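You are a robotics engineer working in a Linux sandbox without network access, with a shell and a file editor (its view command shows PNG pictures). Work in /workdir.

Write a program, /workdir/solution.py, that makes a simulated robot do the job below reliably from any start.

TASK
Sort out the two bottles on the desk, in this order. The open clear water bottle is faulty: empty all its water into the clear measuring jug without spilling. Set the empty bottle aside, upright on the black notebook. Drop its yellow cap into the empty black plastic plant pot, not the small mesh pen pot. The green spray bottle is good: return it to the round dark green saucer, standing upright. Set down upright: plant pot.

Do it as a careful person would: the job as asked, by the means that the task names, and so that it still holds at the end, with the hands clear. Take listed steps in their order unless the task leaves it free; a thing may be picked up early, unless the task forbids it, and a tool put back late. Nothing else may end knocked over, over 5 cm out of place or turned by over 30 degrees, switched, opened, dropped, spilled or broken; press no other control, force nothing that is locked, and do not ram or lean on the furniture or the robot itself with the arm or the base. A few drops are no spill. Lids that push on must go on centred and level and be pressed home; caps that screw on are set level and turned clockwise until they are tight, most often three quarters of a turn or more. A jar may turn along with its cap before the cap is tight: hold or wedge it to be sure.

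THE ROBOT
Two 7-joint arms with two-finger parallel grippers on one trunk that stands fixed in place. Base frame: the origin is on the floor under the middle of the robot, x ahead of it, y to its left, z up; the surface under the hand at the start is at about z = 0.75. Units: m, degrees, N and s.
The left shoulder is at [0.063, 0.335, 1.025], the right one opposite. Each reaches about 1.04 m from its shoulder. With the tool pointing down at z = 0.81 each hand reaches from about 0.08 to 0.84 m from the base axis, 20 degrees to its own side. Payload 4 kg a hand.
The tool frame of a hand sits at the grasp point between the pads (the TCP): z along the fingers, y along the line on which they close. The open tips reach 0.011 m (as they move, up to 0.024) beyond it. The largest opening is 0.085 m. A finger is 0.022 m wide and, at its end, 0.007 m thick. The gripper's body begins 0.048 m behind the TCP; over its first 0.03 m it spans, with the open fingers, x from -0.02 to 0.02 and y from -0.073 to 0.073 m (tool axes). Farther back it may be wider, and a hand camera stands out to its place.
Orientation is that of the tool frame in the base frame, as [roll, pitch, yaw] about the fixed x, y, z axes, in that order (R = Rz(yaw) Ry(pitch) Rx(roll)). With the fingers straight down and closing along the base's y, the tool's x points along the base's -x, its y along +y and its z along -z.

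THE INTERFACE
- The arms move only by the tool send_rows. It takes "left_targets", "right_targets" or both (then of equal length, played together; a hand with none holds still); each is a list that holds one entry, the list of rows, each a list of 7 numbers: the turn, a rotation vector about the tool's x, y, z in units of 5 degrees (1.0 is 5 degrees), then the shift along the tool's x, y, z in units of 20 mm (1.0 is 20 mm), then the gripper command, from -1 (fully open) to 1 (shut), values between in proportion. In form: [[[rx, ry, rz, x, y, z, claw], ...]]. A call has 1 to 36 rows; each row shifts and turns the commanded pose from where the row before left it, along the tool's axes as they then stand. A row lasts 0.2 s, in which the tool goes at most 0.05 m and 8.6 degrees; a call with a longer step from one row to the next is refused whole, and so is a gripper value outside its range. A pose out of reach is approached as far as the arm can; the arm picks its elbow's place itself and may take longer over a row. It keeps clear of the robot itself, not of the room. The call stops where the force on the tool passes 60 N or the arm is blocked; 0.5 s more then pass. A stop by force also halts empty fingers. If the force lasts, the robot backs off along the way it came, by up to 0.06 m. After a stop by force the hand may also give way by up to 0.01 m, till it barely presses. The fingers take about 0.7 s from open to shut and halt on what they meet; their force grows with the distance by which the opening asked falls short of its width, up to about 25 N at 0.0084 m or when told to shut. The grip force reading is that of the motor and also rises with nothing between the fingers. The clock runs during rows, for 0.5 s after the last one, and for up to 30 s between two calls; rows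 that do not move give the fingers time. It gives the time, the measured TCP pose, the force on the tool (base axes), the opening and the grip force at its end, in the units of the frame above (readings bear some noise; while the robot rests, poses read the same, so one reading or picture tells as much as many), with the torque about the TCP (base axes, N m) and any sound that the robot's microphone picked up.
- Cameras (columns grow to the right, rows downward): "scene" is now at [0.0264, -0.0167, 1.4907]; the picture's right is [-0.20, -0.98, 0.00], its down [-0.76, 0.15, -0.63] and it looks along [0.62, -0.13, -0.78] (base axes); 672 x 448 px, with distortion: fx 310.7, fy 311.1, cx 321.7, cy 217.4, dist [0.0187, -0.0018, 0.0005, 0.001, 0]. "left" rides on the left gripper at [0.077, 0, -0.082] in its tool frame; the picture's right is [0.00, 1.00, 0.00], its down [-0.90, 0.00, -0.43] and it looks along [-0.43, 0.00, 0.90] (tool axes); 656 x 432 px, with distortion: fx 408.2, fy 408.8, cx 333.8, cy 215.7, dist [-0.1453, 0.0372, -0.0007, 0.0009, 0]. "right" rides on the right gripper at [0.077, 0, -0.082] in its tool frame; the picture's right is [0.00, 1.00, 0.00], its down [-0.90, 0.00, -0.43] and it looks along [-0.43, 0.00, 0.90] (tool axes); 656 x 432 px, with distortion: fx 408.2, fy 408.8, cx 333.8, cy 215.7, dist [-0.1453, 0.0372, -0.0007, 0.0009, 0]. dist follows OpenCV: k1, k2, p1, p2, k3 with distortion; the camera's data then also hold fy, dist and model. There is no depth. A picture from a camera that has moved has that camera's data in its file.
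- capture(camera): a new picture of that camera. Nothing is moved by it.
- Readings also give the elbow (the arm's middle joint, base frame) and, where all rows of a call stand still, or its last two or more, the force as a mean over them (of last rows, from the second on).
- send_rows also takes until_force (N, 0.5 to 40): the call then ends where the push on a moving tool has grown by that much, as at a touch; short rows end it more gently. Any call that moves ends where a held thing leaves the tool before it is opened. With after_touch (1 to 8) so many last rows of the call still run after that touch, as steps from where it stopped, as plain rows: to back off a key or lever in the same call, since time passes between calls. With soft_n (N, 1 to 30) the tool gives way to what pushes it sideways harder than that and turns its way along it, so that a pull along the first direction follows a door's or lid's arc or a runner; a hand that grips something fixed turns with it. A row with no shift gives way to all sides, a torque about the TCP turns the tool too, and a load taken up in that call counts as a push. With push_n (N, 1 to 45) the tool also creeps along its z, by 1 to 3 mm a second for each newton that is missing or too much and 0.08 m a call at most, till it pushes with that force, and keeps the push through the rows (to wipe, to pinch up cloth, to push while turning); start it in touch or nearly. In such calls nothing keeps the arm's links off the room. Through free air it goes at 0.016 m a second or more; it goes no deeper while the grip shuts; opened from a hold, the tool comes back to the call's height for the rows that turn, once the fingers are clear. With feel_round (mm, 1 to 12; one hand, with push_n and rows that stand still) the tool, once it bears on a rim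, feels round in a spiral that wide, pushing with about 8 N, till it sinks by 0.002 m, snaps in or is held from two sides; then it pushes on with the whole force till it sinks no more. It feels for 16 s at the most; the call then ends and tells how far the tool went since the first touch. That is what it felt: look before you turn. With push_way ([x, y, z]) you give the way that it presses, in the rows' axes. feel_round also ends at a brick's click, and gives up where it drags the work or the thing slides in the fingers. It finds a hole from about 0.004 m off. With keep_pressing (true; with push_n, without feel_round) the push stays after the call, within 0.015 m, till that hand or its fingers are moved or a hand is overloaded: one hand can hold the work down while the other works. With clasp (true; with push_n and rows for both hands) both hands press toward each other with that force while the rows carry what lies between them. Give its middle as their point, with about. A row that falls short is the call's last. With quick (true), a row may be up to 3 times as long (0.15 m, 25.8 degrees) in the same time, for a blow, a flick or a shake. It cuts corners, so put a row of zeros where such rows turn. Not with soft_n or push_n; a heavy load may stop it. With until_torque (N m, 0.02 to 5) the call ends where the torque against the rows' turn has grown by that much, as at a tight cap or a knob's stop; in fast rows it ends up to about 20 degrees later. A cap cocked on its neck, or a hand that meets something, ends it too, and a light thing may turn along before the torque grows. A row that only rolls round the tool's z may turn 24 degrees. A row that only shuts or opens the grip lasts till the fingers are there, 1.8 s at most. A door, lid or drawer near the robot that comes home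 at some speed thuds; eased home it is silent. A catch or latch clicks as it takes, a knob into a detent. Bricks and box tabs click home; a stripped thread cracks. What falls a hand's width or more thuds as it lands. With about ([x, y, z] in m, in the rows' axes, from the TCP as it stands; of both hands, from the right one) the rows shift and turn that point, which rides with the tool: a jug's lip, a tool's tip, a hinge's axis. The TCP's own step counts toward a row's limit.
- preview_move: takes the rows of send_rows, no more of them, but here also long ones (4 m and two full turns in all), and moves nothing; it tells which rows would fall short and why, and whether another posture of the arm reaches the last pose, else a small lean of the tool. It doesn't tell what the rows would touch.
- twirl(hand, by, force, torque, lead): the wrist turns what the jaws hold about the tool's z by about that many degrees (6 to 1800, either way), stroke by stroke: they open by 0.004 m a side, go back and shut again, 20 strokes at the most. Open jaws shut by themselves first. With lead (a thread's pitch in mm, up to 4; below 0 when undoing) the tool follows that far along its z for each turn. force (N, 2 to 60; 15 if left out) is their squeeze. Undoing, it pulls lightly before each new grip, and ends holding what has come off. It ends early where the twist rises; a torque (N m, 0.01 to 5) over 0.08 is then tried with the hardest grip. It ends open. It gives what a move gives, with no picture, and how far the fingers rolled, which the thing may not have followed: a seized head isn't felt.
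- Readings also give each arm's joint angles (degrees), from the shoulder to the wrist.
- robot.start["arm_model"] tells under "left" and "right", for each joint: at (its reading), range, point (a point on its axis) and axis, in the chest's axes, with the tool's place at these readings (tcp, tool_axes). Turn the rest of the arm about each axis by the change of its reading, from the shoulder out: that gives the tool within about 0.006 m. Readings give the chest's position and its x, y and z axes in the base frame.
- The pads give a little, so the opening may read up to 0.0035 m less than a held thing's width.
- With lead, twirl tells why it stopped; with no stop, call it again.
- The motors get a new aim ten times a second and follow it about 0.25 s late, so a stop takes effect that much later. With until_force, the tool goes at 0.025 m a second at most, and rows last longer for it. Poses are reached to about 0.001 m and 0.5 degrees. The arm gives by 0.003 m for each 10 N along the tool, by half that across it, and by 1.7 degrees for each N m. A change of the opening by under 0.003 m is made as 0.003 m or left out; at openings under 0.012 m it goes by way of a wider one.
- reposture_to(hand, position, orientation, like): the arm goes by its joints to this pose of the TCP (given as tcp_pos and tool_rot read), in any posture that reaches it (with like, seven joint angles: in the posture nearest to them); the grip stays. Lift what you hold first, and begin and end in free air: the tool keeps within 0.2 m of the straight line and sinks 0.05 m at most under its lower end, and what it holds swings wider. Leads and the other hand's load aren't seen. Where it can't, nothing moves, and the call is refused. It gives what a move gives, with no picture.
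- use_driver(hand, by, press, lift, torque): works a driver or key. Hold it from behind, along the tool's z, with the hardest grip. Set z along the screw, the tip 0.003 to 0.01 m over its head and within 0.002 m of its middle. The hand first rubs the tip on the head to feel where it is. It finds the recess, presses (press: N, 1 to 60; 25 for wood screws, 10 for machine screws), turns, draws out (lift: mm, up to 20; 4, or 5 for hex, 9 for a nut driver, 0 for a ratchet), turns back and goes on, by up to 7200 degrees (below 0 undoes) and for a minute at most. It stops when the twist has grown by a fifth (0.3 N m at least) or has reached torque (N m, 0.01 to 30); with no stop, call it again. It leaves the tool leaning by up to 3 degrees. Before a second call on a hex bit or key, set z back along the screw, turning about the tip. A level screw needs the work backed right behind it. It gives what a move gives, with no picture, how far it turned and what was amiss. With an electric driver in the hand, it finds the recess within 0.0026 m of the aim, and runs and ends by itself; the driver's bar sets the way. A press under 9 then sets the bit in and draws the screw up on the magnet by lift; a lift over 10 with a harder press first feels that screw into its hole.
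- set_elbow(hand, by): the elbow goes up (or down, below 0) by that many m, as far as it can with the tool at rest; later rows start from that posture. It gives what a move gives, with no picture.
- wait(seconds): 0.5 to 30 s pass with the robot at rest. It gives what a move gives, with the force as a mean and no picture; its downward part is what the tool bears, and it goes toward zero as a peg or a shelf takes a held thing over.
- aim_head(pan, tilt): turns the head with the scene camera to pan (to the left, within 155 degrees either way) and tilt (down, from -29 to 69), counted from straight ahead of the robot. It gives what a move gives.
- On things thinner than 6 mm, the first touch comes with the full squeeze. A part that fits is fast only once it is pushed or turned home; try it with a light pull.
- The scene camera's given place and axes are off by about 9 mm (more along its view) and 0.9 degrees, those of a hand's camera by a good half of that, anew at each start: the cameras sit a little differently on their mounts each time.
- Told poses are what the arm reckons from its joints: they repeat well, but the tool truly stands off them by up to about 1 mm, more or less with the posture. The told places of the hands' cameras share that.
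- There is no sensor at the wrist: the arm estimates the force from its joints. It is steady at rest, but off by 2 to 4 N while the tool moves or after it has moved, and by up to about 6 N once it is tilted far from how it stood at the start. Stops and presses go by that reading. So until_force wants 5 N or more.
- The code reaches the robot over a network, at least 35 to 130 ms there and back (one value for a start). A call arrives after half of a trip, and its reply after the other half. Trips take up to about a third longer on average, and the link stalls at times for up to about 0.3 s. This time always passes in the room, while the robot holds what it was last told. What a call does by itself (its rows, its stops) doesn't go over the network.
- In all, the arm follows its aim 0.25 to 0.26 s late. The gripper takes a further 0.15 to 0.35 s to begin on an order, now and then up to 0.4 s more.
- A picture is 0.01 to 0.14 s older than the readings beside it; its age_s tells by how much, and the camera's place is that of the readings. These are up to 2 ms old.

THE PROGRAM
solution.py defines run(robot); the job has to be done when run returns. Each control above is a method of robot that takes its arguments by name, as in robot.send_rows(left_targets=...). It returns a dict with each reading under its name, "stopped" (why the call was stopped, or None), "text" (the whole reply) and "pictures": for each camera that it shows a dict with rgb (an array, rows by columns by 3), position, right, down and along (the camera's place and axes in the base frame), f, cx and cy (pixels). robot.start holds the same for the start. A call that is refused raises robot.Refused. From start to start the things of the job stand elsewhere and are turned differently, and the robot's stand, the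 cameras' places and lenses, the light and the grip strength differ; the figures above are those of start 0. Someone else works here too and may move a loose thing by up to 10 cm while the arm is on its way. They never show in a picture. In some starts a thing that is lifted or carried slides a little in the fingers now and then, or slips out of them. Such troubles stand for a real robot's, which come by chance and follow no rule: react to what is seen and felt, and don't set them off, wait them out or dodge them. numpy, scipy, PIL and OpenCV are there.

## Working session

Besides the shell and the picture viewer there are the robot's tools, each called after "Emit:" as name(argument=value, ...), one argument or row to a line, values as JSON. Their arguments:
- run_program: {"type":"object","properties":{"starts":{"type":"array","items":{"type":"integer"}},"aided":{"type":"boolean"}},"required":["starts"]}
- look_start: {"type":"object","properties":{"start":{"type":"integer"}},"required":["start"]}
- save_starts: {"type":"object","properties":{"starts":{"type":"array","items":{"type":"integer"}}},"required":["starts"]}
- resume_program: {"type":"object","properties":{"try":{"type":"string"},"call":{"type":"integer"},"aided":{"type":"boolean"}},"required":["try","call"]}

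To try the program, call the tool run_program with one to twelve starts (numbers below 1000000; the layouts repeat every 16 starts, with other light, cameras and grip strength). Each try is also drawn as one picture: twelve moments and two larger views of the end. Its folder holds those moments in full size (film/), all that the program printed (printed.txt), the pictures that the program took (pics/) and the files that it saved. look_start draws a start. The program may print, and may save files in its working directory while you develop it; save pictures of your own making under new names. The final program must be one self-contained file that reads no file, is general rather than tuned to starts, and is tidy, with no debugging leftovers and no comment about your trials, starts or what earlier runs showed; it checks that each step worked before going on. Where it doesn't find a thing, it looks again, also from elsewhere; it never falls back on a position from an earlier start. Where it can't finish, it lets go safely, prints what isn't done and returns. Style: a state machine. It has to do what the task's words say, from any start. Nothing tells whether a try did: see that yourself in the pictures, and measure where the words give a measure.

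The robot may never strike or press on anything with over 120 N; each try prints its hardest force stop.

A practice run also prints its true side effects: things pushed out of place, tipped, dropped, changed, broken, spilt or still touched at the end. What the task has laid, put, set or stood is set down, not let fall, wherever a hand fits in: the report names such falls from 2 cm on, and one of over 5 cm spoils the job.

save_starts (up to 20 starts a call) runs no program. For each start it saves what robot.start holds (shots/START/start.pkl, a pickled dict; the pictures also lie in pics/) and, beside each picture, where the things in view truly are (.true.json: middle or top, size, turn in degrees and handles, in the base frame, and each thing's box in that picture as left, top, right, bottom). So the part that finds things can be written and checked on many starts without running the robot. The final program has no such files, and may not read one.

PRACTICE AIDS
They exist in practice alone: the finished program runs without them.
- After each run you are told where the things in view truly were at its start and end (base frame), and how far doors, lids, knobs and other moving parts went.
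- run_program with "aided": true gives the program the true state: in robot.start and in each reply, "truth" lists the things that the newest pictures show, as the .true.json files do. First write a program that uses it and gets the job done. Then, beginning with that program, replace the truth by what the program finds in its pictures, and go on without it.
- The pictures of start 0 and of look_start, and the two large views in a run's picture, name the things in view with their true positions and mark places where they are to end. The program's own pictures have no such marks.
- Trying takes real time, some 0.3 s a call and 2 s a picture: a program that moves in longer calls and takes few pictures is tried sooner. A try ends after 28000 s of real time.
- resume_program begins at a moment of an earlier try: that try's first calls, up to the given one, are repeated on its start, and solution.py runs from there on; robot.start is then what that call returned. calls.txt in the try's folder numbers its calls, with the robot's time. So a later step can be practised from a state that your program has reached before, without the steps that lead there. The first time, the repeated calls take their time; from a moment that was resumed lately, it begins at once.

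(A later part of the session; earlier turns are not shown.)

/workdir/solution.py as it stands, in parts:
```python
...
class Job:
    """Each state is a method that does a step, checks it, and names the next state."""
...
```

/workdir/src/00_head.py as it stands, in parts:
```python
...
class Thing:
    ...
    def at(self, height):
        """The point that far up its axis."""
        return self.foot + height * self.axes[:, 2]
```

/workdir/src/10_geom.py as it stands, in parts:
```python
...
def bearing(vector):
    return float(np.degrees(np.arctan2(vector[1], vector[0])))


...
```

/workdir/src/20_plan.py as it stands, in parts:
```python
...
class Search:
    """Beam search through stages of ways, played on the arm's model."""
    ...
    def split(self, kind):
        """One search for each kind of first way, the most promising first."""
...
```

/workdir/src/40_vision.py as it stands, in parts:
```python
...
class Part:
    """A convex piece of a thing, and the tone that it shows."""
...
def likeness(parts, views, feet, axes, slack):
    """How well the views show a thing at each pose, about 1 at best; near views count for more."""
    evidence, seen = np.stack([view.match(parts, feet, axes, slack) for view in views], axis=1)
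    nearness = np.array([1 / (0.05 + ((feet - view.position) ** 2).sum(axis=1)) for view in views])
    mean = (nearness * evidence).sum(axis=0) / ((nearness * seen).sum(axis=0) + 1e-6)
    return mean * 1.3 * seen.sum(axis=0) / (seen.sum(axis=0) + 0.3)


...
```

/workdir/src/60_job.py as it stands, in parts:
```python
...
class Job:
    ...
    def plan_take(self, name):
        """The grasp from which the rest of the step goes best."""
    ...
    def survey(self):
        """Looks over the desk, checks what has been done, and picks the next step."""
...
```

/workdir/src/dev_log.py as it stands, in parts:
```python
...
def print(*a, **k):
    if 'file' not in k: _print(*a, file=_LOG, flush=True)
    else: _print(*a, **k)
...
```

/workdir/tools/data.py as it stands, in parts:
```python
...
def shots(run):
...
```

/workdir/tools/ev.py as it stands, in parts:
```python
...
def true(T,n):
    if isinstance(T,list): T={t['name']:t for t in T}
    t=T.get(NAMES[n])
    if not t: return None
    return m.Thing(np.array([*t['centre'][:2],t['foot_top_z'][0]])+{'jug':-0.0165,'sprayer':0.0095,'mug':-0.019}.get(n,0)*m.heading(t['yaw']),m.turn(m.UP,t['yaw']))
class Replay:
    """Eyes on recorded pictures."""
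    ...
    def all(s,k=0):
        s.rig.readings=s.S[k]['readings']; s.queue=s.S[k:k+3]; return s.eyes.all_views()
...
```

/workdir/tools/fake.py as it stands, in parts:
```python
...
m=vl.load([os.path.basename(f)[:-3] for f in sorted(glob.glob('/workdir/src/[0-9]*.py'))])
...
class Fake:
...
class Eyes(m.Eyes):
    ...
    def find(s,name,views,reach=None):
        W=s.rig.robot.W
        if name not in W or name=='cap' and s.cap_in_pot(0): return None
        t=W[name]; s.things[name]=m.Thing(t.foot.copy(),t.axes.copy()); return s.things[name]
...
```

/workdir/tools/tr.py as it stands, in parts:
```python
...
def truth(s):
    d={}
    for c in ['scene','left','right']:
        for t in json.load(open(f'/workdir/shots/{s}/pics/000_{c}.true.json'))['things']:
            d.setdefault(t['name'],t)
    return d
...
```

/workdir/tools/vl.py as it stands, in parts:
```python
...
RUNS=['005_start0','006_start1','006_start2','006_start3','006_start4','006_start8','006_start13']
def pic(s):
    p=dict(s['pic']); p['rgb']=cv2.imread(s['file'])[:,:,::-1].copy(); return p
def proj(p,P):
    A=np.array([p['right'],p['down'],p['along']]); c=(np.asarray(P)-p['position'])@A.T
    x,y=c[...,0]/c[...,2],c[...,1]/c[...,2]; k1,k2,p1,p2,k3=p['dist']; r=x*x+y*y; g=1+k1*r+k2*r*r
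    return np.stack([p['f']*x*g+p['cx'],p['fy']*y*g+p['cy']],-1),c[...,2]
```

```bash
cd /workdir && cat tools/fake.py src/dev_log.py tools/build.sh tools/ev.py tools/vl.py tools/data.py tools/tr.py
```

```text
"""kinematic stand-in for the robot with true things, to debug planning offline.  fake.py MODE N..."""
import sys,pickle,os,time,glob; sys.path.insert(0,'/workdir/tools')
import numpy as np
from scipy.spatial.transform import Rotation as Rot
from tr import truth
import vl
m=vl.load([os.path.basename(f)[:-3] for f in sorted(glob.glob('/workdir/src/[0-9]*.py'))])
def world(n):
    T=truth(n); W={}
    for k,name in vl.NAMES.items():
        t=T.get(name)
        if t: W[k]=m.Thing(np.array([*t['centre'][:2],.75])+{'jug':-0.0165,'sprayer':0.0095,'mug':-0.019}.get(k,0)*m.heading(t['yaw']),m.turn(m.UP,t['yaw']))
    W.setdefault('cap',m.Thing(np.array([.62,.42,.75])))
    W.setdefault('mug',m.Thing(W['notebook'].foot+[0,-.2,0]))
    return W
RAD=dict(bottle=.04,jug=.09,notebook=.11,pot=.07,sprayer=.05,saucer=.1,cap=.02,mug=.06,tambourine=.105)
class Fake:
    class Refused(Exception): pass
    def __init__(s,n,mode):
        s.rng=np.random.default_rng(n); n%=16
        s.start=pickle.load(open(f'/workdir/shots/{n}/start.pkl','rb')); s.W=world(n); s.mode=mode
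        s.st={k:v for k,v in s.start.items() if k!='pictures'}; s.st['stopped']=None
        s.arm={h:m.ArmModel(s.start['arm_model'][h],np.array(s.start['chest position'])) for h in('left','right')}
        s.q={h:np.radians(s.start[h+'_joint angles']) for h in s.arm}; s.held={}; s.rows=0; s.log=[]; s.claw={h:-1 for h in s.arm}
        if mode=='move':
            for k in ('bottle','jug','notebook','pot','sprayer','saucer','cap'):
                if s.rng.random()<.4:
                    for _ in range(50):
                        f=s.W[k].foot+s.rng.uniform(.05,.1)*m.heading(s.rng.uniform(0,360))
                        if .43+RAD[k]*.7<f[0]<.9-RAD[k]*.5 and all(m.apart(f,t.foot)>RAD[k]+RAD[j] for j,t in s.W.items() if j!=k): s.W[k].foot=f; break
    def pose(s,h):
        p,R,_,_=s.arm[h].forward(s.q[h][None]); return p[0],R[0]
    def out(s,stopped=None):
        for h in s.arm:
            p,R=s.pose(h); s.st[h+'_tcp_pos']=p.round(4).tolist(); s.st[h+'_tool_rot']=Rot.from_matrix(R).as_euler('xyz',degrees=True).tolist(); s.st[h+'_joint angles']=np.degrees(s.q[h]).tolist()
            if h in s.held: s.W[s.held[h].name]=s.held[h].thing((p,R))
        return dict(s.st,stopped=stopped)
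    def send_rows(s,left_targets=None,right_targets=None,until_force=None,**k):
        h='left' if left_targets else 'right'; p,R=s.pose(h)
        for r in (left_targets or right_targets)[0]:
            assert np.linalg.norm(r[3:6])<=2.5 and np.linalg.norm(r[:3])<=1.72,r
            p=p+R@np.array(r[3:6])*0.02; R=R@Rot.from_rotvec(np.array(r[:3])*5,degrees=True).as_matrix()
            s.q[h]=s.arm[h].follow(s.q[h][None],p,R,4)[0][0]; s.st['t']+=0.2
            if r[6]!=s.claw[h]:
                s.claw[h]=r[6]; s.st[h+'_finger_gap']=0.0425*(1-r[6]); s.out()
                was=s.held.pop(h,None)
                if r[6]==1:
                    for k in ('bottle','cap','sprayer'):
                        H=m.Hold.of(k,s.W[k],(p,R),dict(bottle=.0615,cap=.0315,sprayer=.024 if s.W[k].upright else .028)[k])
                        if np.linalg.norm(H.balls()[:,:3],axis=1).min()<.035: s.held[h]=H; s.st[h+'_finger_gap']=H.gap; s.rows=0
            if h in s.held:
                H=s.held[h]; t=H.thing((p,R)); s.rows+=1
                if until_force and t.foot[2]<s.eyes.support(t.foot[None])[0]: return s.out('touch')
                if s.mode==H.name and not until_force and ('pour' in s.job.done or H.name!='bottle'):
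                  s.cnt=getattr(s,'cnt',0)+1; s.when=getattr(s,'when',s.rng.integers(3,14))
                  if s.cnt==s.when:
                    del s.held[h]; s.st[h+'_finger_gap']=0.
                    for _ in range(200):
                        yaw=s.rng.uniform(0,360); f=t.foot+s.rng.normal(size=3)*.05; f[2]=.75+m.LOOKS[H.name].girth
                        T=m.Thing(f,Rot.from_euler('ZYZ',[yaw,90,s.rng.choice([90,-90])],degrees=True).as_matrix() if H.name!='cap' else np.eye(3))
                        if all(.46<T.at(z)[0]<.88 and all(m.apart(T.at(z),o.foot)>.035+RAD[j] for j,o in s.W.items() if j not in (H.name,'saucer','notebook','cap')) for z in (0,.07,.14,.21)): break
                    s.W[H.name]=T; s.log.append('drop %s yaw %d'%(f[:2].round(2),yaw)); return s.out('left the tool')
        return s.out()
    def reposture_to(s,hand,like,**k): s.st['t']+=2.5; s.q[hand]=np.radians(like); return s.out()
    def aim_head(s,**k): return s.out()
    def wait(s,**k): return s.out()
class Eyes(m.Eyes):
    def __init__(s,rig): s.rig=rig; s.things={}; s.letdowns={n:[] for n in m.LOOKS}; rig.robot.eyes=s
    def view(s,c): return None
    def all_views(s): return []
    def find(s,name,views,reach=None):
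        W=s.rig.robot.W
        if name not in W or name=='cap' and s.cap_in_pot(0): return None
        t=W[name]; s.things[name]=m.Thing(t.foot.copy(),t.axes.copy()); return s.things[name]
    def cap_in_pot(s,v): W=s.rig.robot.W; return m.apart(W['cap'].foot,W['pot'].foot)<.04
    def as_held(s,hold,pose,views): return hold
m.Eyes=Eyes
if __name__=='__main__':
    for n in map(int,sys.argv[2:]):
        F=Fake(n,sys.argv[1]); t0=time.time(); job=F.job=m.Job(F); m.print=lambda *a:F.log.append('!!'+' '.join(map(str,a)))
        pt=job.plan_take
        def plan(name):
            p=pt(name); F.log.append('%s %s %.2f'%(name[:3],' '.join(str(w.label).replace(' ','') for w,_ in (p.story[0][0],p.story[0][3])),p.ease[0])); return p
        job.plan_take=plan; job.run()
        print(n,'t%d cpu%d'%(F.st['t'],time.time()-t0),' | '.join(F.log),flush=True)


# ---- development hooks
import pickle as _pickle, time as _time
_LOG = open('log.txt', 'w')
_SHOTS = []
class _Spy:
    def __init__(self, robot):
        self._r = robot; self.start = robot.start; self.Refused = robot.Refused; self.last = robot.start; self.n = 0; self.truth = {t['name']: t for t in robot.start.get('truth', [])}
    def __getattr__(self, name):
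        def call(**a):
            self.n += 1
            try:
                r = getattr(self._r, name)(**a)
            except self._r.Refused as e:
                print('#', self.n, name, 'REFUSED', e, file=_LOG, flush=True); raise
            for t in (r.get('truth', []) or []) if name == 'capture' else []:
                o = self.truth.get(t['name'])
                if o and 'key' not in t['name'] and 'trigger' not in t['name'] and (np.abs(np.subtract(o['centre'], t['centre'])).max() > 0.0025 or o.get('tilt') != t.get('tilt')):
                    rel = ''
                    for h, hold in _JOB[0].holds.items():
                        if hold and _NAMES[hold.name] == t['name']:
                            p, R = _JOB[0].rig.pose(h); rel = 'inhand %s' % (1000 * (R.T @ (t['centre'] - p) - hold.foot - t['size'][2] / 2 * hold.axes[:, 2])).round(0)
                    print('  CHANGE', t['name'], o['centre'], '->', t['centre'], 'tilt', t.get('tilt'), 'yaw', t.get('yaw'), rel)
                self.truth[t['name']] = t
            if name == 'capture':
                c = a['camera']
                _SHOTS.append(dict(n=self.n, camera=c, truth=r.get('truth'), state=_STATE[0], holds={k: v and v.name for k, v in _JOB[0].holds.items()},
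                                   pic={k: v for k, v in r['pictures'][c].items() if k != 'rgb'},
                                   readings={k: v for k, v in self.last.items() if k not in ('pictures', 'truth', 'text')}))
                _pickle.dump(dict(start={k: v for k, v in self.start.items() if k != 'pictures'}, shots=_SHOTS), open('shots.pkl', 'wb'))
                print('#', self.n, 'capture', c, file=_LOG, flush=True)
            elif 't' in r:
                self.last = r
                h = a.get('hand') or ('left' if 'left_targets' in a else 'right')
                known = ('left_', 'right_', 'chest', 'head pan', 'truth', 'pictures', 'text', 'stopped')
                extra = {k: v for k, v in r.items() if k != 't' and not k.startswith(known) and 'allow a turn' not in k}
                print('#', self.n, name, h, len(a[h + '_targets'][0]) if name == 'send_rows' else np.round(a.get('like', []), 0), 't', r['t'], r[h + '_tcp_pos'], np.round(r[h + '_joint angles']).astype(int),
                      'gap', r[h + '_finger_gap'], r[h + '_gripper_force'], 'F', r[h + '_ft_force'], (r['stopped'] or '')[:150], extra or '', file=_LOG, flush=True)
            return r
        return call
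_NAMES = dict(bottle='water bottle', jug='water jug', notebook='song notebook', pot='plastic plant pot', sprayer='plant mister', saucer='plant saucer', cap='lid')
_STATE = ['start']; _JOB = [None]
_print = print
def print(*a, **k):
    if 'file' not in k: _print(*a, file=_LOG, flush=True)
    else: _print(*a, **k)
def run(robot):
    np.set_printoptions(precision=4, suppress=True, linewidth=200)
    job = _JOB[0] = Job(_Spy(robot))
    for name in [n for n in dir(Job) if n.startswith(('survey', 'take_', 'pour', 'stand_', 'drop_', 'inspect', 'finish', 'let_go', 'check_'))]:
        def wrap(f, name=name):
            def g(*a, **k):
                _STATE[0] = name; print('== state', name, round(_time.time() - t0)); return f(*a, **k)
            return g
        setattr(job, name, wrap(getattr(job, name)))
    t0 = _time.time()
    try:
        job.run()
    except Setback as e:
        print('SETBACK', e)
        for c in ('scene', 'left', 'right'): job.rig.picture(c)
    print('real', round(_time.time() - t0))
#!/bin/bash
# build.sh [dev]
cd /workdir
python3 - "$1" <<'PY'
import sys,glob
parts=[open(f).read().strip('\n') for f in sorted(glob.glob('src/[0-9]*.py'))]
if sys.argv[1]=='dev': parts.append(open('src/dev_log.py').read())
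open('solution.py','w').write('\n\n\n'.join(parts)+'\n')
PY
import sys,time; sys.path.insert(0,'tools')
from vl import *
m=load(('00_head','10_geom','20_plan','30_rig','40_vision'))
np.set_printoptions(precision=2,suppress=True,linewidth=200)
def startpic(D,c):
    j=json.load(open(D['dir']+f'/pics/000_{c}.json')); j['rgb']=cv2.imread(D['dir']+f'/pics/000_{c}.png')[:,:,::-1].copy(); return j
class R:
    def __init__(s,D): s.start=dict(D['start'],pictures={c:startpic(D,c) for c in ('left','right')})
def true(T,n):
    if isinstance(T,list): T={t['name']:t for t in T}
    t=T.get(NAMES[n])
    if not t: return None
    return m.Thing(np.array([*t['centre'][:2],t['foot_top_z'][0]])+{'jug':-0.0165,'sprayer':0.0095,'mug':-0.019}.get(n,0)*m.heading(t['yaw']),m.turn(m.UP,t['yaw']))
class Replay:
    """Eyes on recorded pictures."""
    def __init__(s,run):
        s.D=shots(run); s.S=s.D['shots']; s.rig=m.Rig(R(s.D)); s.eyes=m.Eyes(s.rig); s.queue=[]
        s.rig.picture=lambda c:pic(s.queue.pop(0))
    def view(s,k):
        s.rig.readings=s.S[k]['readings']; s.queue=[s.S[k]]; return s.eyes.view(s.S[k]['camera'])
    def all(s,k=0):
        s.rig.readings=s.S[k]['readings']; s.queue=s.S[k:k+3]; return s.eyes.all_views()
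    def truth(s,*ks): return {t['name']:t for k in ks for t in s.S[k]['truth']}
LAST=[]
_fit=m.fit
def fit(*a,**k):
    r=_fit(*a,**k); LAST.append(r[1]); return r
m.fit=fit
def err(f,t,n):
    sc='/'.join('%.2f'%x for x in LAST); LAST.clear()
    if f is None: return 'NONE '+sc
    if t is None: return '? '+sc
    d=1000*(f.foot-t.foot); y=''
    dy=m.bearing(f.axes[:,0])-m.bearing(t.axes[:,0])
    if n=='sprayer': y=' y%+d'%((dy+180)%360-180)
    if n=='notebook': y=' y%+d'%((dy+90)%180-90)
    return '%+d,%+d %s%s%s'%(d[0],d[1],sc,y,'' if f.upright else ' FALLEN')
if __name__=='__main__':
    for r in sys.argv[1:] or RUNS[1:]:
        t0=time.time(); P=Replay(r); V=P.all(); T=P.truth(0,1,2); LAST.clear()
        print(r,'cal %.1fs'%(time.time()-t0),P.eyes.scene_error*[1000,1000,1000,1,1,1],len(P.eyes.hand_errors['left']),len(P.eyes.hand_errors['right']))
        print('  ',' | '.join(n[:4]+' '+err(P.eyes.find(n,V),true(T,n),n) for n in m.LOOKS),'%.1fs'%(time.time()-t0))
import sys,os,glob,json,pickle
sys.path.insert(0,'/workdir/tools')
from data import *
def load(parts=('00_head','10_geom','20_plan','30_rig')):
    import types
    m=types.ModuleType('sol'); sys.modules['sol']=m
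    exec(compile('\n\n'.join(open(f'/workdir/src/{p}.py').read() for p in parts),'sol','exec'),m.__dict__)
    return m
NAMES=dict(bottle='water bottle', jug='water jug', notebook='song notebook', pot='plastic plant pot', sprayer='plant mister', saucer='plant saucer', cap='lid', mug='mug', tambourine='tambourine')
RUNS=['005_start0','006_start1','006_start2','006_start3','006_start4','006_start8','006_start13']
def pic(s):
    p=dict(s['pic']); p['rgb']=cv2.imread(s['file'])[:,:,::-1].copy(); return p
def proj(p,P):
    A=np.array([p['right'],p['down'],p['along']]); c=(np.asarray(P)-p['position'])@A.T
    x,y=c[...,0]/c[...,2],c[...,1]/c[...,2]; k1,k2,p1,p2,k3=p['dist']; r=x*x+y*y; g=1+k1*r+k2*r*r
    return np.stack([p['f']*x*g+p['cx'],p['fy']*y*g+p['cy']],-1),c[...,2]
import pickle,glob,cv2,numpy as np,os
def shots(run):
    d=run if os.path.isdir(run) else '/workdir/runs/'+run
    D=pickle.load(open(d+'/shots.pkl','rb'))
    fs=sorted((f for f in glob.glob(d+'/pics/*.png') if not os.path.basename(f).startswith('000')),key=lambda f:int(os.path.basename(f).split('_')[0]))
    fs=fs[len(fs)-len(D['shots']):] if len(fs)>len(D['shots']) else fs
    D['shots']=D['shots'][:len(fs)]
    for s,f in zip(D['shots'],fs):
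        assert s['camera'] in f,(s['camera'],f)
        s['file']=f
    D['dir']=d
    return D
def sheet(ims,out,cols=3,w=520):
    ims=[cv2.resize(i,(w,int(w*0.66)),interpolation=cv2.INTER_AREA if i.shape[1]>w else cv2.INTER_CUBIC) for i in ims]
    while len(ims)%cols: ims.append(ims[0]*0)
    cv2.imwrite(out,np.vstack([np.hstack(ims[i:i+cols]) for i in range(0,len(ims),cols)]),[1,90])
if __name__=='__main__':
    import sys
    ims=[]
    for spec in sys.argv[1].split('+'):
        run,ns=spec.split(':'); D=shots(run); ns=list(map(int,ns.split(',')))
        for k,s in enumerate(D['shots']):
            if k in ns:
                i=cv2.imread(s['file']); cv2.putText(i,f"{run} {k} {s['camera']} {s['state']}",(5,20),0,0.6,(0,255,255),2); ims.append(i)
    sheet(ims,'/workdir/view/b.jpg',int(sys.argv[2]) if len(sys.argv)>2 else 3,int(sys.argv[3]) if len(sys.argv)>3 else 520)
import json,pickle,glob,sys
import numpy as np
def truth(s):
    d={}
    for c in ['scene','left','right']:
        for t in json.load(open(f'/workdir/shots/{s}/pics/000_{c}.true.json'))['things']:
            d.setdefault(t['name'],t)
    return d
if __name__=='__main__':
    for s in range(16):
        st=pickle.load(open(f'/workdir/shots/{s}/start.pkl','rb'))
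        print('--',s,st['left_tcp_pos'],st['right_tcp_pos'],st['left_tool_rot'],st['right_tool_rot'],[ (k,v) for k,v in st.items() if 'head' in k])
        for n,t in sorted(truth(s).items()):
            if 'trigger' in n: continue
            print('   ',n,t['centre'],t.get('size'),t.get('yaw'),t.get('tilt'),t.get('foot_top_z'),t.get('handles',''))
```

```bash
cd /workdir && time python3 tools/fake.py none 3 13 4 7 15 0; python3 tools/tr.py 2>&1 | head -40
```

```text
3 t26 cpu2 !!take_bottle: there is no clear way for the arm | !!take_bottle: there is no clear way for the arm | !!take_bottle: there is no clear way for the arm | !!take_bottle: there is no clear way for the arm | !!take_bottle: there is no clear way for the arm | !!take_bottle: there is no clear way for the arm | !!Not done: empty the water bottle into the jug. | !!Not done: stand the water bottle on the notebook. | !!Not done: drop the cap into the plant pot. | !!Not done: stand the spray bottle on the saucer.
13 t23 cpu2 !!take_bottle: there is no clear way for the arm | !!take_bottle: there is no clear way for the arm | !!take_bottle: there is no clear way for the arm | !!take_bottle: there is no clear way for the arm | !!take_bottle: there is no clear way for the arm | !!take_bottle: there is no clear way for the arm | !!Not done: empty the water bottle into the jug. | !!Not done: stand the water bottle on the notebook. | !!Not done: drop the cap into the plant pot. | !!Not done: stand the spray bottle on the saucer.
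4 t140 cpu5 bot (20,) (-120,180) 0.31 | cap (-120,90) -160 1.00 | spr (0,180,70,False) 60 1.00
7 t146 cpu4 bot (30,) (-30,180) 0.06 | cap (-20,90) 0 1.00 | spr (0,0,70,False) 15 1.00
15 t138 cpu5 bot (30,) (-105,180) 0.07 | cap (-160,90) 160 1.00 | spr (0,180,50,True) -45 1.00
0 t140 cpu8 bot (-30,) (-165,180) 0.54 | cap (40,90) 20 0.92 | spr (0,0,70,False) 45 1.00
-- 0 [0.3379, 0.1644, 1.2132] [0.36, -0.1078, 1.1458] [-180.0, 0.0, -180.0] [-180.0, 0.0, -179.9] [('head pan, tilt', [-11.5, 51.0])]
    lid [0.57, 0.47, 0.756] [0.032, 0.032, 0.013] -90.0 0 [0.75, 0.763] 
    plant mister [0.643, -0.216, 0.862] [0.099, 0.052, 0.225] 16.0 0 [0.75, 0.975] 
    plant saucer [0.48, -0.55, 0.76] [0.196, 0.191, 0.019] -94.0 0 [0.75, 0.769] 
    plastic plant pot [0.554, 0.331, 0.81] [0.13, 0.13, 0.12] 122.0 0 [0.75, 0.87] 
    song notebook [0.76, 0.28, 0.756] [0.155, 0.21, 0.013] -10.0 0 [0.75, 0.763] 
    water bottle [0.576, -0.103, 0.856] [0.064, 0.064, 0.213] 54.0 0 [0.75, 0.963] 
    water jug [0.526, 0.12, 0.822] [0.173, 0.12, 0.145] -134.0 0 [0.75, 0.895] [[0.47, 0.062, 0.83]]
-- 1 [0.3467, 0.1458, 1.2041] [0.3434, -0.1533, 1.1932] [180.0, 0.0, 180.0] [-179.9, -0.1, 180.0] [('head pan, tilt', [-11.2, 49.3])]
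    lid [0.62, 0.47, 0.756] [0.032, 0.032, 0.013] -90.0 0 [0.75, 0.763] 
    plant mister [0.808, -0.217, 0.862] [0.099, 0.052, 0.225] -157.0 0 [0.75, 0.975] 
    plant saucer [0.522, -0.545, 0.76] [0.196, 0.191, 0.019] -101.0 0 [0.75, 0.769] 
    plastic plant pot [0.553, 0.314, 0.81] [0.13, 0.13, 0.12] -148.0 0 [0.75, 0.87] 
    song notebook [0.777, 0.307, 0.756] [0.155, 0.21, 0.013] 26.0 0 [0.75, 0.763] 
    water bottle [0.554, -0.264, 0.856] [0.064, 0.064, 0.213] -17.0 0 [0.75, 0.963] 
    water jug [0.5, 0.084, 0.822] [0.173, 0.12, 0.145] 83.0 0 [0.75, 0.895] [[0.509, 0.164, 0.83]]
-- 2 [0.4215, 0.1843, 1.1461] [0.3379, -0.1667, 1.178] [-180.0, 0.0, -180.0] [-180.0, 0.3, -179.9] [('head pan, tilt', [-8.9, 51.5])]
    lid [0.62, 0.42, 0.756] [0.032, 0.032, 0.013] -90.0 0 [0.75, 0.763] 
    plant mister [0.727, -0.414, 0.862] [0.099, 0.052, 0.225] -141.0 0 [0.75, 0.975] 
    plant saucer [0.522, -0.594, 0.76] [0.196, 0.191, 0.019] -111.0 0 [0.75, 0.769] 
    plastic plant pot [0.496, 0.329, 0.81] [0.13, 0.13, 0.12] -128.0 0 [0.75, 0.87] 
    song notebook [0.758, 0.217, 0.756] [0.155, 0.21, 0.013] -103.0 0 [0.75, 0.763] 
    water bottle [0.532, -0.213, 0.856] [0.064, 0.064, 0.213] -56.0 0 [0.75, 0.963] 
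    water jug [0.512, 0.091, 0.822] [0.173, 0.12, 0.145] -119.0 0 [0.75, 0.895] [[0.473, 0.021, 0.83]]
-- 3 [0.3306, 0.1794, 1.2041] [0.3567, -0.1201, 1.1734] [-180.0, 0.0, -180.0] [-180.0, 0.0, 180.0] [('head pan, tilt', [2.8, 42.2])]
    lid [0.67, 0.42, 0.756] [0.032, 0.032, 0.013] -90.0 0 [0.75, 0.763] 
    plant mister [0.764, -0.29, 0.862] [0.099, 0.052, 0.225] 57.0 0 [0.75, 0.975] 
    plant saucer [0.562, -0.444, 0.76] [0.196, 0.191, 0.019] -179.0 0 [0.75, 0.769] 
    plastic plant pot [0.544, 0.293, 0.81] [0.13, 0.13, 0.12] 16.0 0 [0.75, 0.87] 
    song notebook [0.824, 0.277, 0.756] [0.155, 0.21, 0.013] 68.0 0 [0.75, 0.763] 
    water bottle [0.659, -0.204, 0.856] [0.064, 0.064, 0.213] -64.0 0 [0.75, 0.963] 
    water jug [0.595, -0.038, 0.822] [0.173, 0.12, 0.145] -5.0 0 [0.75, 0.895] [[0.675, -0.045, 0.83]]
-- 4 [0.3257, 0.1881, 1.2116] [0.3562, -0.1205, 1.1466] [180.0, 0.0, -180.0] [179.9, 0.1, -179.9] [('head pan, tilt', [-0.7, 44.5])]
    lid [0.62, 0.42, 0.756] [0.032, 0.032, 0.013] -90.0 0 [0.75, 0.763] 
    plant mister [0.765, -0.254, 0.862] [0.099, 0.052, 0.225] -176.0 0 [0.75, 0.975] 
    plant saucer [0.507, -0.336, 0.76] [0.196, 0.191, 0.019] -4.0 0 [0.75, 0.769] 
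    plastic plant pot [0.513, 0.241, 0.81] [0.13, 0.13, 0.12] 20.0 0 [0.75, 0.87] 
    song notebook [0.784, 0.233, 0.756] [0.155, 0.21, 0.013] 168.0 0 [0.75, 0.763] 
    water bottle [0.457, -0.07, 0.856] [0.064, 0.064, 0.213] -90.0 0 [0.75, 0.963] 
    water jug [0.573, 0.068, 0.822] [0.173, 0.12, 0.145] -2.0 0 [0.75, 0.895] [[0.653, 0.066, 0.83]]
real	0m28.730s
user	0m27.108s
sys	0m1.486s
```

```bash
cd /workdir && python3 tools/data.py 006_start3:0,1,2+006_start13:0,1,2 3 520 && python3 - <<'E'
import sys; sys.path.insert(0,'tools')
from tr import truth
import numpy as np
for s in range(16):
    T=truth(s)
    print(s,' '.join('%s(%.2f,%.2f,%d)'%(k.split()[-1][:4],*T[k]['centre'][:2],T[k]['yaw']) for k in ['water bottle','water jug','plastic plant pot','song notebook','mug','lid','plant mister','plant saucer','tambourine'] if k in T))
E
```

```text
0 bott(0.58,-0.10,54) jug(0.53,0.12,-134) pot(0.55,0.33,122) note(0.76,0.28,-10) lid(0.57,0.47,-90) mist(0.64,-0.22,16) sauc(0.48,-0.55,-94)
1 bott(0.55,-0.26,-17) jug(0.50,0.08,83) pot(0.55,0.31,-148) note(0.78,0.31,26) lid(0.62,0.47,-90) mist(0.81,-0.22,-157) sauc(0.52,-0.55,-101)
2 bott(0.53,-0.21,-56) jug(0.51,0.09,-119) pot(0.50,0.33,-128) note(0.76,0.22,-103) lid(0.62,0.42,-90) mist(0.73,-0.41,-141) sauc(0.52,-0.59,-111)
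3 bott(0.66,-0.20,-64) jug(0.59,-0.04,-5) pot(0.54,0.29,16) note(0.82,0.28,68) lid(0.67,0.42,-90) mist(0.76,-0.29,57) sauc(0.56,-0.44,-179)
4 bott(0.46,-0.07,-90) jug(0.57,0.07,-2) pot(0.51,0.24,20) note(0.78,0.23,168) lid(0.62,0.42,-90) mist(0.77,-0.25,-176) sauc(0.51,-0.34,-4)
5 bott(0.57,-0.23,141) jug(0.49,0.09,-60) pot(0.47,0.36,108) note(0.71,0.30,-5) lid(0.57,0.47,-90) mist(0.66,-0.35,35) sauc(0.50,-0.57,110)
6 bott(0.60,-0.27,83) jug(0.56,0.14,109) pot(0.54,0.39,-111) note(0.86,0.28,-10) lid(0.67,0.47,-90) mist(0.75,-0.29,0) sauc(0.62,-0.48,106)
7 bott(0.45,-0.03,114) jug(0.50,0.14,-127) pot(0.45,0.33,93) note(0.73,0.29,-95) lid(0.57,0.42,-90) mist(0.79,-0.32,-24) sauc(0.48,-0.38,-136)
8 bott(0.56,-0.32,31) jug(0.53,0.02,174) pot(0.57,0.26,82) note(0.78,0.20,-90) lid(0.62,0.42,-90) mist(0.87,-0.35,80) sauc(0.51,-0.60,101)
9 bott(0.53,-0.32,135) jug(0.58,0.05,38) pot(0.60,0.24,-104) note(0.86,0.23,-10) lid(0.67,0.42,-90) mist(0.86,-0.33,-173) sauc(0.59,-0.53,-15)
10 bott(0.47,-0.08,-139) jug(0.52,0.17,23) pot(0.46,0.40,-78) note(0.76,0.23,-10) lid(0.57,0.42,-90) mist(0.76,-0.42,84) sauc(0.48,-0.38,-104)
11 bott(0.70,-0.20,168) jug(0.59,0.08,-150) pot(0.57,0.33,28) note(0.84,0.30,96) lid(0.67,0.47,-90) mist(0.88,-0.34,134) sauc(0.57,-0.39,74)
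12 bott(0.66,-0.26,-135) jug(0.60,0.04,-121) pot(0.50,0.27,-6) note(0.82,0.20,7) mist(0.86,-0.48,-157) sauc(0.54,-0.56,168)
13 bott(0.43,-0.04,-119) jug(0.54,0.12,-62) pot(0.44,0.42,171) note(0.73,0.33,-5) lid(0.57,0.47,-90) mist(0.72,-0.34,-22) sauc(0.53,-0.24,-110)
14 bott(0.47,-0.33,76) jug(0.51,-0.02,146) pot(0.44,0.31,-93) note(0.74,0.20,10) lid(0.57,0.37,-90) mist(0.81,-0.33,135) sauc(0.48,-0.57,-12)
15 bott(0.61,-0.07,-146) jug(0.61,0.09,104) pot(0.52,0.28,-172) note(0.81,0.23,-10) lid(0.62,0.42,-90) mist(0.82,-0.38,-165) sauc(0.57,-0.30,88)
```

View /workdir/view/b.jpg

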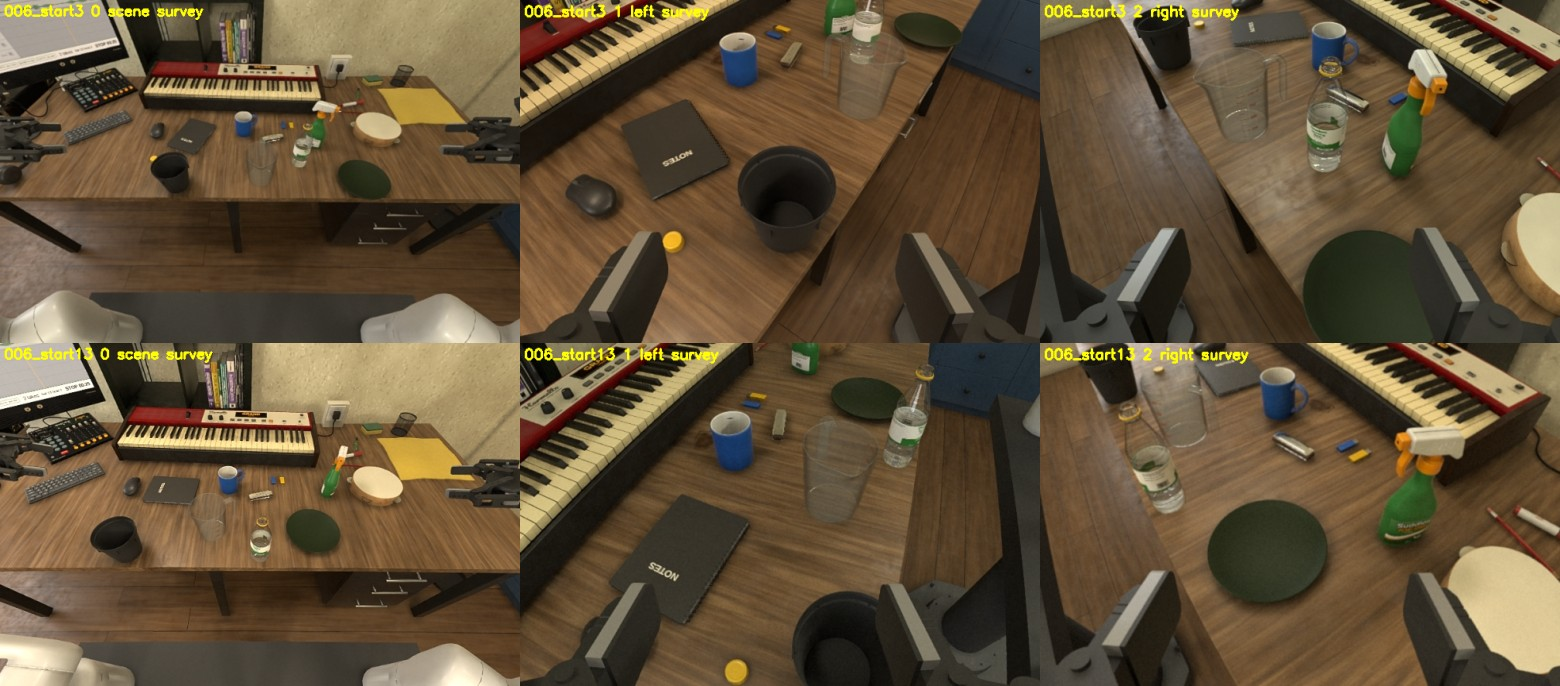

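```bash
cd /workdir && cat > tools/diag.py <<'E'
import sys; sys.path.insert(0,'/workdir/tools')
from fake import *
_keep=m.Search._keep
OUT=[]
def keep(s,ways,parents,which,q,ease,cost,width):
    e=np.minimum(ease,s.ease[parents]); OUT.append('%.2f/%.2f'%(ease.max(initial=-9),e.max(initial=-9)))
    return _keep(s,ways,parents,which,q,ease,cost,width)
m.Search._keep=keep
if len(sys.argv)>1 and sys.argv[1]!='-': exec(sys.argv[1])
for n in map(int,sys.argv[2:] or range(16)):
    F=Fake(n,'none'); job=F.job=m.Job(F); job.survey(); OUT.clear()
    try:
        p=job.plan_take('bottle'); r=[w.label for w,_ in p.story[0]]
    except m.Setback as e: r='FAIL'
    print(n,' '.join(OUT),r)
E
python3 tools/diag.py - ; python3 tools/diag.py "m.COLUMNS['jug']=(.064,.145)"
```

```text
0 3.82/1.00 1.00/1.00 1.00/1.00 0.56/0.56 0.77/0.54 1.00/0.54 [(-30,), (-30,), (-30,), (-165, 180), -135, -135]
1 3.78/1.00 1.00/1.00 1.00/1.00 0.54/0.54 0.87/0.54 1.00/0.54 [(-110,), (-110,), (-110,), (-165, 180), -120, -120]
2 3.19/1.00 1.00/1.00 1.00/1.00 0.56/0.56 0.76/0.56 1.00/0.56 [(-40,), (-40,), (-40,), (-75, 0), -30, -30]
3 2.24/1.00 -0.03/-0.03 FAIL
4 3.83/1.00 0.52/0.31 1.00/0.31 0.56/0.31 0.78/0.31 1.00/0.31 [(20,), (20,), (20,), (-120, 180), -90, -90]
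5 3.83/1.00 1.00/1.00 1.00/1.00 0.54/0.54 0.80/0.54 1.00/0.54 [(-110,), (-110,), (-110,), (-210, 180), -150, -150]
6 3.13/1.00 1.00/1.00 1.00/1.00 0.54/0.54 0.84/0.54 1.00/0.54 [(-60,), (-60,), (-60,), (-150, 180), -105, -105]
7 2.04/1.00 0.26/0.06 1.00/0.06 0.20/0.06 0.78/0.06 1.00/0.06 [(30,), (30,), (30,), (-30, 180), -30, -30]
8 3.67/1.00 1.00/1.00 1.00/1.00 0.56/0.56 0.79/0.56 1.00/0.56 [(-60,), (-60,), (-60,), (-150, 180), -135, -135]
9 3.15/1.00 1.00/1.00 1.00/1.00 0.56/0.56 0.82/0.56 1.00/0.56 [(-60,), (-60,), (-60,), (-120, 0), -105, -105]
10 3.39/1.00 0.59/0.55 1.00/0.55 0.54/0.54 0.76/0.54 1.00/0.54 [(-60,), (-60,), (-60,), (-165, 180), -120, -120]
11 3.22/1.00 1.00/1.00 1.00/1.00 0.56/0.56 0.82/0.56 1.00/0.56 [(-40,), (-40,), (-40,), (-90, 0), -90, -90]
12 3.23/1.00 1.00/1.00 1.00/1.00 0.56/0.56 0.73/0.56 1.00/0.56 [(-40,), (-40,), (-40,), (-135, 180), -105, -105]
13 2.07/1.00 -0.67/-0.67 FAIL
14 3.10/1.00 1.00/1.00 1.00/1.00 0.54/0.54 0.82/0.54 1.00/0.54 [(-60,), (-60,), (-60,), (-135, 180), -90, -90]
15 2.90/1.00 0.07/0.07 0.40/0.07 0.56/0.07 0.75/0.07 1.00/0.07 [(30,), (30,), (30,), (-105, 180), -90, -90]
0 3.82/1.00 1.00/1.00 1.00/1.00 0.81/0.80 1.00/0.80 1.00/0.80 [(-50,), (-50,), (-50,), (-150, 0), -135, -135]
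1 3.78/1.00 1.00/1.00 1.00/1.00 0.56/0.56 1.00/0.56 1.00/0.56 [(-110,), (-110,), (-110,), (-165, 180), -120, -120]
2 3.19/1.00 1.00/1.00 1.00/1.00 0.71/0.71 1.00/0.71 1.00/0.71 [(-50,), (-50,), (-50,), (-30, 180), -90, -90]
3 2.24/1.00 1.00/0.83 1.00/0.83 0.56/0.56 1.00/0.56 1.00/0.56 [(0,), (0,), (0,), (-105, 0), -75, -75]
4 3.83/1.00 0.52/0.31 1.00/0.31 0.91/0.31 1.00/0.31 1.00/0.31 [(20,), (20,), (20,), (-105, 180), -75, -75]
5 3.83/1.00 1.00/1.00 1.00/1.00 0.56/0.56 1.00/0.56 1.00/0.56 [(-110,), (-110,), (-110,), (-210, 180), -150, -150]
6 3.13/1.00 1.00/1.00 1.00/1.00 0.56/0.56 1.00/0.56 1.00/0.56 [(-100,), (-100,), (-100,), (-150, 180), -90, -90]
7 2.04/1.00 0.34/0.34 1.00/0.34 0.96/0.34 1.00/0.34 1.00/0.34 [(-70,), (-70,), (-70,), (-180, 180), -135, -135]
8 3.67/1.00 1.00/1.00 1.00/1.00 0.56/0.56 1.00/0.56 1.00/0.56 [(-110,), (-110,), (-110,), (-150, 180), -135, -135]
9 3.15/1.00 1.00/1.00 1.00/1.00 0.65/0.65 1.00/0.65 1.00/0.65 [(-50,), (-50,), (-50,), (-150, 0), -120, -120]
10 3.39/1.00 0.74/0.74 1.00/0.74 0.56/0.56 1.00/0.56 1.00/0.56 [(-70,), (-70,), (-70,), (-135, 0), -135, -135]
11 3.22/1.00 1.00/1.00 1.00/1.00 0.56/0.56 1.00/0.56 1.00/0.56 [(-40,), (-40,), (-40,), (-105, 0), -90, -90]
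12 3.23/1.00 1.00/1.00 1.00/1.00 0.71/0.70 1.00/0.70 1.00/0.70 [(-50,), (-50,), (-50,), (-180, 0), -165, -165]
13 2.07/1.00 0.54/0.54 1.00/0.54 0.71/0.54 1.00/0.54 1.00/0.54 [(-80,), (-80,), (-80,), (-195, 180), -150, -150]
14 3.10/1.00 1.00/1.00 1.00/1.00 0.64/0.64 1.00/0.64 1.00/0.64 [(-60,), (-60,), (-60,), (-195, 0), -165, -165]
15 2.90/1.00 1.00/1.00 1.00/1.00 0.70/0.56 1.00/0.56 1.00/0.56 [(-10,), (-10,), (-10,), (-105, 180), -75, -75]
```

```bash
cd /workdir && cat > tools/jh.py <<'E'
import sys; sys.path.insert(0,'tools')
from ev import *
ims=[]
for r in sys.argv[1].split(','):
    P=Replay(r); T=P.truth(0,1,2); J=true(T,'jug')
    for k in map(int,sys.argv[2].split(',')):
        p=pic(P.S[k]); c,d=proj(p,J.at(0.075)); s=p['f']*0.135/d
        M=np.array([[130/s,0,130-c[0]*130/s],[0,130/s,130-c[1]*130/s]])
        i=cv2.warpAffine(p['rgb'][:,:,::-1].copy(),M,(260,260),flags=cv2.INTER_CUBIC)
        h,_=proj(p,J.foot+J.axes@[0.097,0,0.0]); cv2.circle(i,tuple((M@[*h,1]).astype(int).tolist()),2,(0,0,255),-1)
        cv2.putText(i,f"{r[4:]} {k} {P.S[k]['camera']}",(2,12),0,0.4,(0,255,255),1); ims.append(i)
while len(ims)%6: ims.append(ims[0]*0)
cv2.imwrite('view/b.jpg',np.vstack([np.hstack(ims[i:i+6]) for i in range(0,len(ims),6)]),[1,93])
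E
python3 tools/jh.py 006_start1,006_start2,006_start3,006_start4,006_start8,006_start13 0,1,2; python3 - <<'E'
import sys; sys.path.insert(0,'tools')
from data import *
D=shots('006_start3')
print([(k,s['camera'],s['state']) for k,s in enumerate(D['shots'])])
E
```

```text
[(0, 'scene', 'survey'), (1, 'left', 'survey'), (2, 'right', 'survey'), (3, 'left', 'take_bottle'), (4, 'left', 'take_bottle'), (5, 'left', 'take_bottle'), (6, 'right', 'pour'), (7, 'left', 'pour'), (8, 'right', 'pour'), (9, 'right', 'stand_bottle'), (10, 'left', 'stand_bottle'), (11, 'right', 'stand_bottle'), (12, 'left', 'take_cap'), (13, 'left', 'take_cap'), (14, 'left', 'drop_cap'), (15, 'left', 'drop_cap'), (16, 'right', 'take_sprayer'), (17, 'right', 'take_sprayer'), (18, 'scene', 'stand_sprayer'), (19, 'left', 'stand_sprayer'), (20, 'right', 'stand_sprayer')]
```

View /workdir/view/b.jpg

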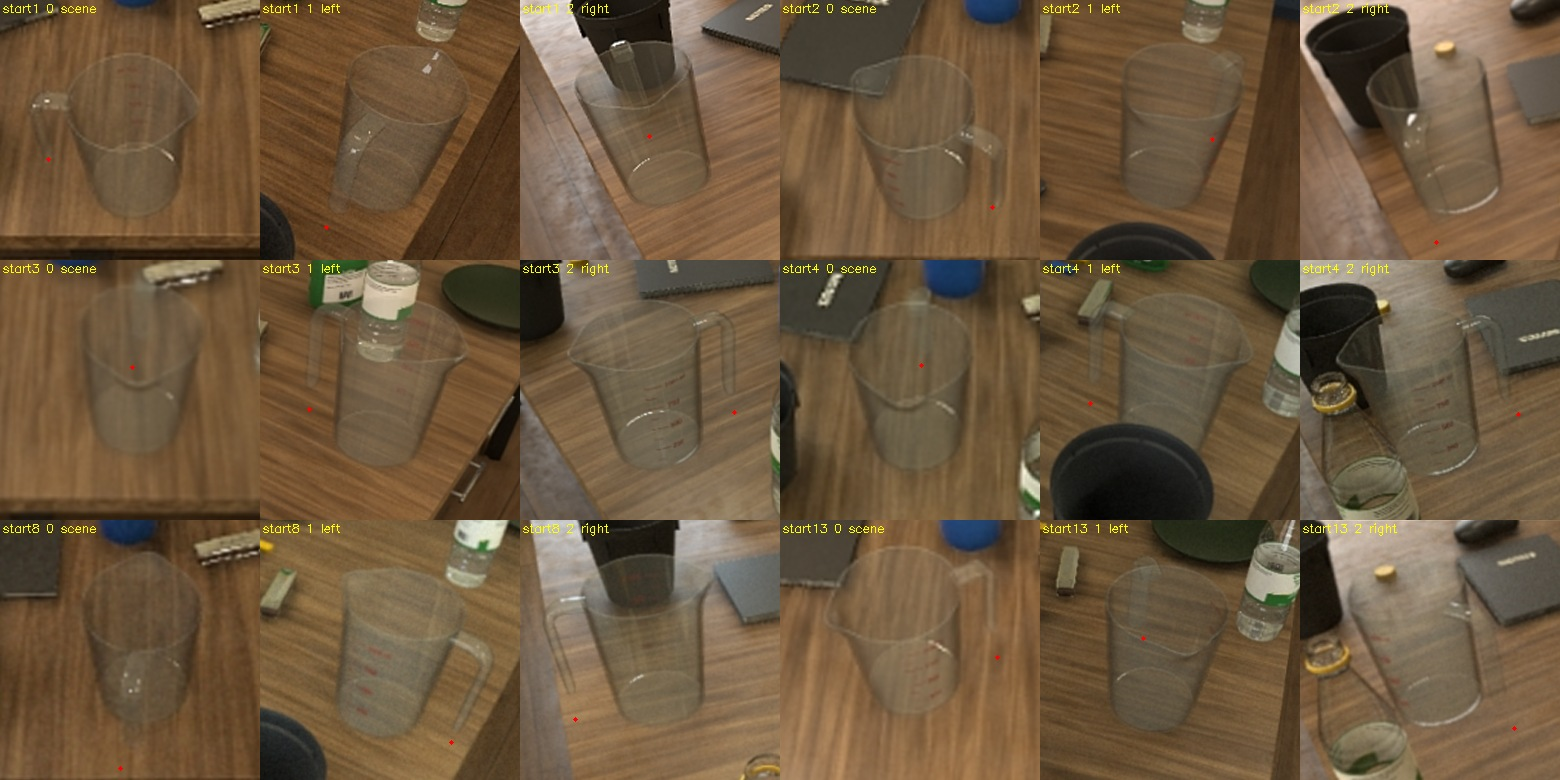

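```bash
cd /workdir && cat > tools/jh2.py <<'E'
import sys; sys.path.insert(0,'tools')
from ev import *
import pickle,os
from scipy.spatial.transform import Rotation as Rot
B=m.block
def H(c=0.12,w=0.008):
  return [m.Part('glass',np.vstack([B((0.089,0.097),(-w,w),(0.035,)),B((0.094,0.102),(-w,w),(0.118,))]),1.0,0.3,c),
   m.Part('glass',B((0.06,0.096),(-w,w),(0.124,0.133)),0.6,0.3,c)]
yaws=np.arange(0,360,5.); ax=Rot.from_euler('z',yaws[:,None],degrees=True).as_matrix()
for r in RUNS:
    P=Replay(r); V=P.all(); T=P.truth(0,1,2); J=true(T,'jug')
    for n in ('pot','mug','sprayer','bottle','jug'): f=P.eyes.find(n,V)
    if f is None: print(r,'nojug'); continue
    ty=m.bearing(J.axes[:,0])
    out=[]
    for c in (0.08,0.14,0.2):
      for slack in (0.002,0.004):
        S=np.max([m.likeness(H(c),V,np.tile(f.foot+d,(72,1)),ax,slack) for d in B((-.003,0,.003),(-.003,0,.003),(0,))],axis=0)
        d=(yaws-ty+180)%360-180
        out.append('%+d %.2f/%.2f'%(d[S.argmax()],S[np.abs(d)<15].max(),S[np.abs(d)>25].max()))
    print(r,' | '.join(out))
E
python3 tools/jh2.py
```

```text
005_start0 +4 0.66/0.43 | -1 0.64/0.42 | -1 0.66/0.34 | +4 0.67/0.35 | -1 0.61/0.28 | -1 0.63/0.29
006_start1 -3 0.72/0.27 | -3 0.69/0.29 | -3 0.77/0.23 | -3 0.75/0.26 | +2 0.73/0.20 | -3 0.73/0.23
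006_start2 +4 0.88/0.32 | +4 0.86/0.33 | +4 0.85/0.25 | +4 0.89/0.26 | -1 0.75/0.20 | +4 0.82/0.21
006_start3 +0 0.81/0.24 | +0 0.81/0.29 | +0 0.76/0.19 | +0 0.81/0.23 | +0 0.66/0.15 | +0 0.72/0.19
006_start4 +2 0.72/0.25 | +2 0.70/0.27 | +2 0.68/0.21 | +2 0.73/0.23 | +2 0.62/0.18 | +2 0.66/0.20
006_start8 +1 0.65/0.27 | +1 0.52/0.27 | +1 0.64/0.23 | +1 0.59/0.26 | +1 0.58/0.21 | +1 0.56/0.23
006_start13 -3 0.79/0.30 | -3 0.81/0.30 | -3 0.75/0.25 | -3 0.82/0.28 | -3 0.66/0.21 | -3 0.75/0.24
```

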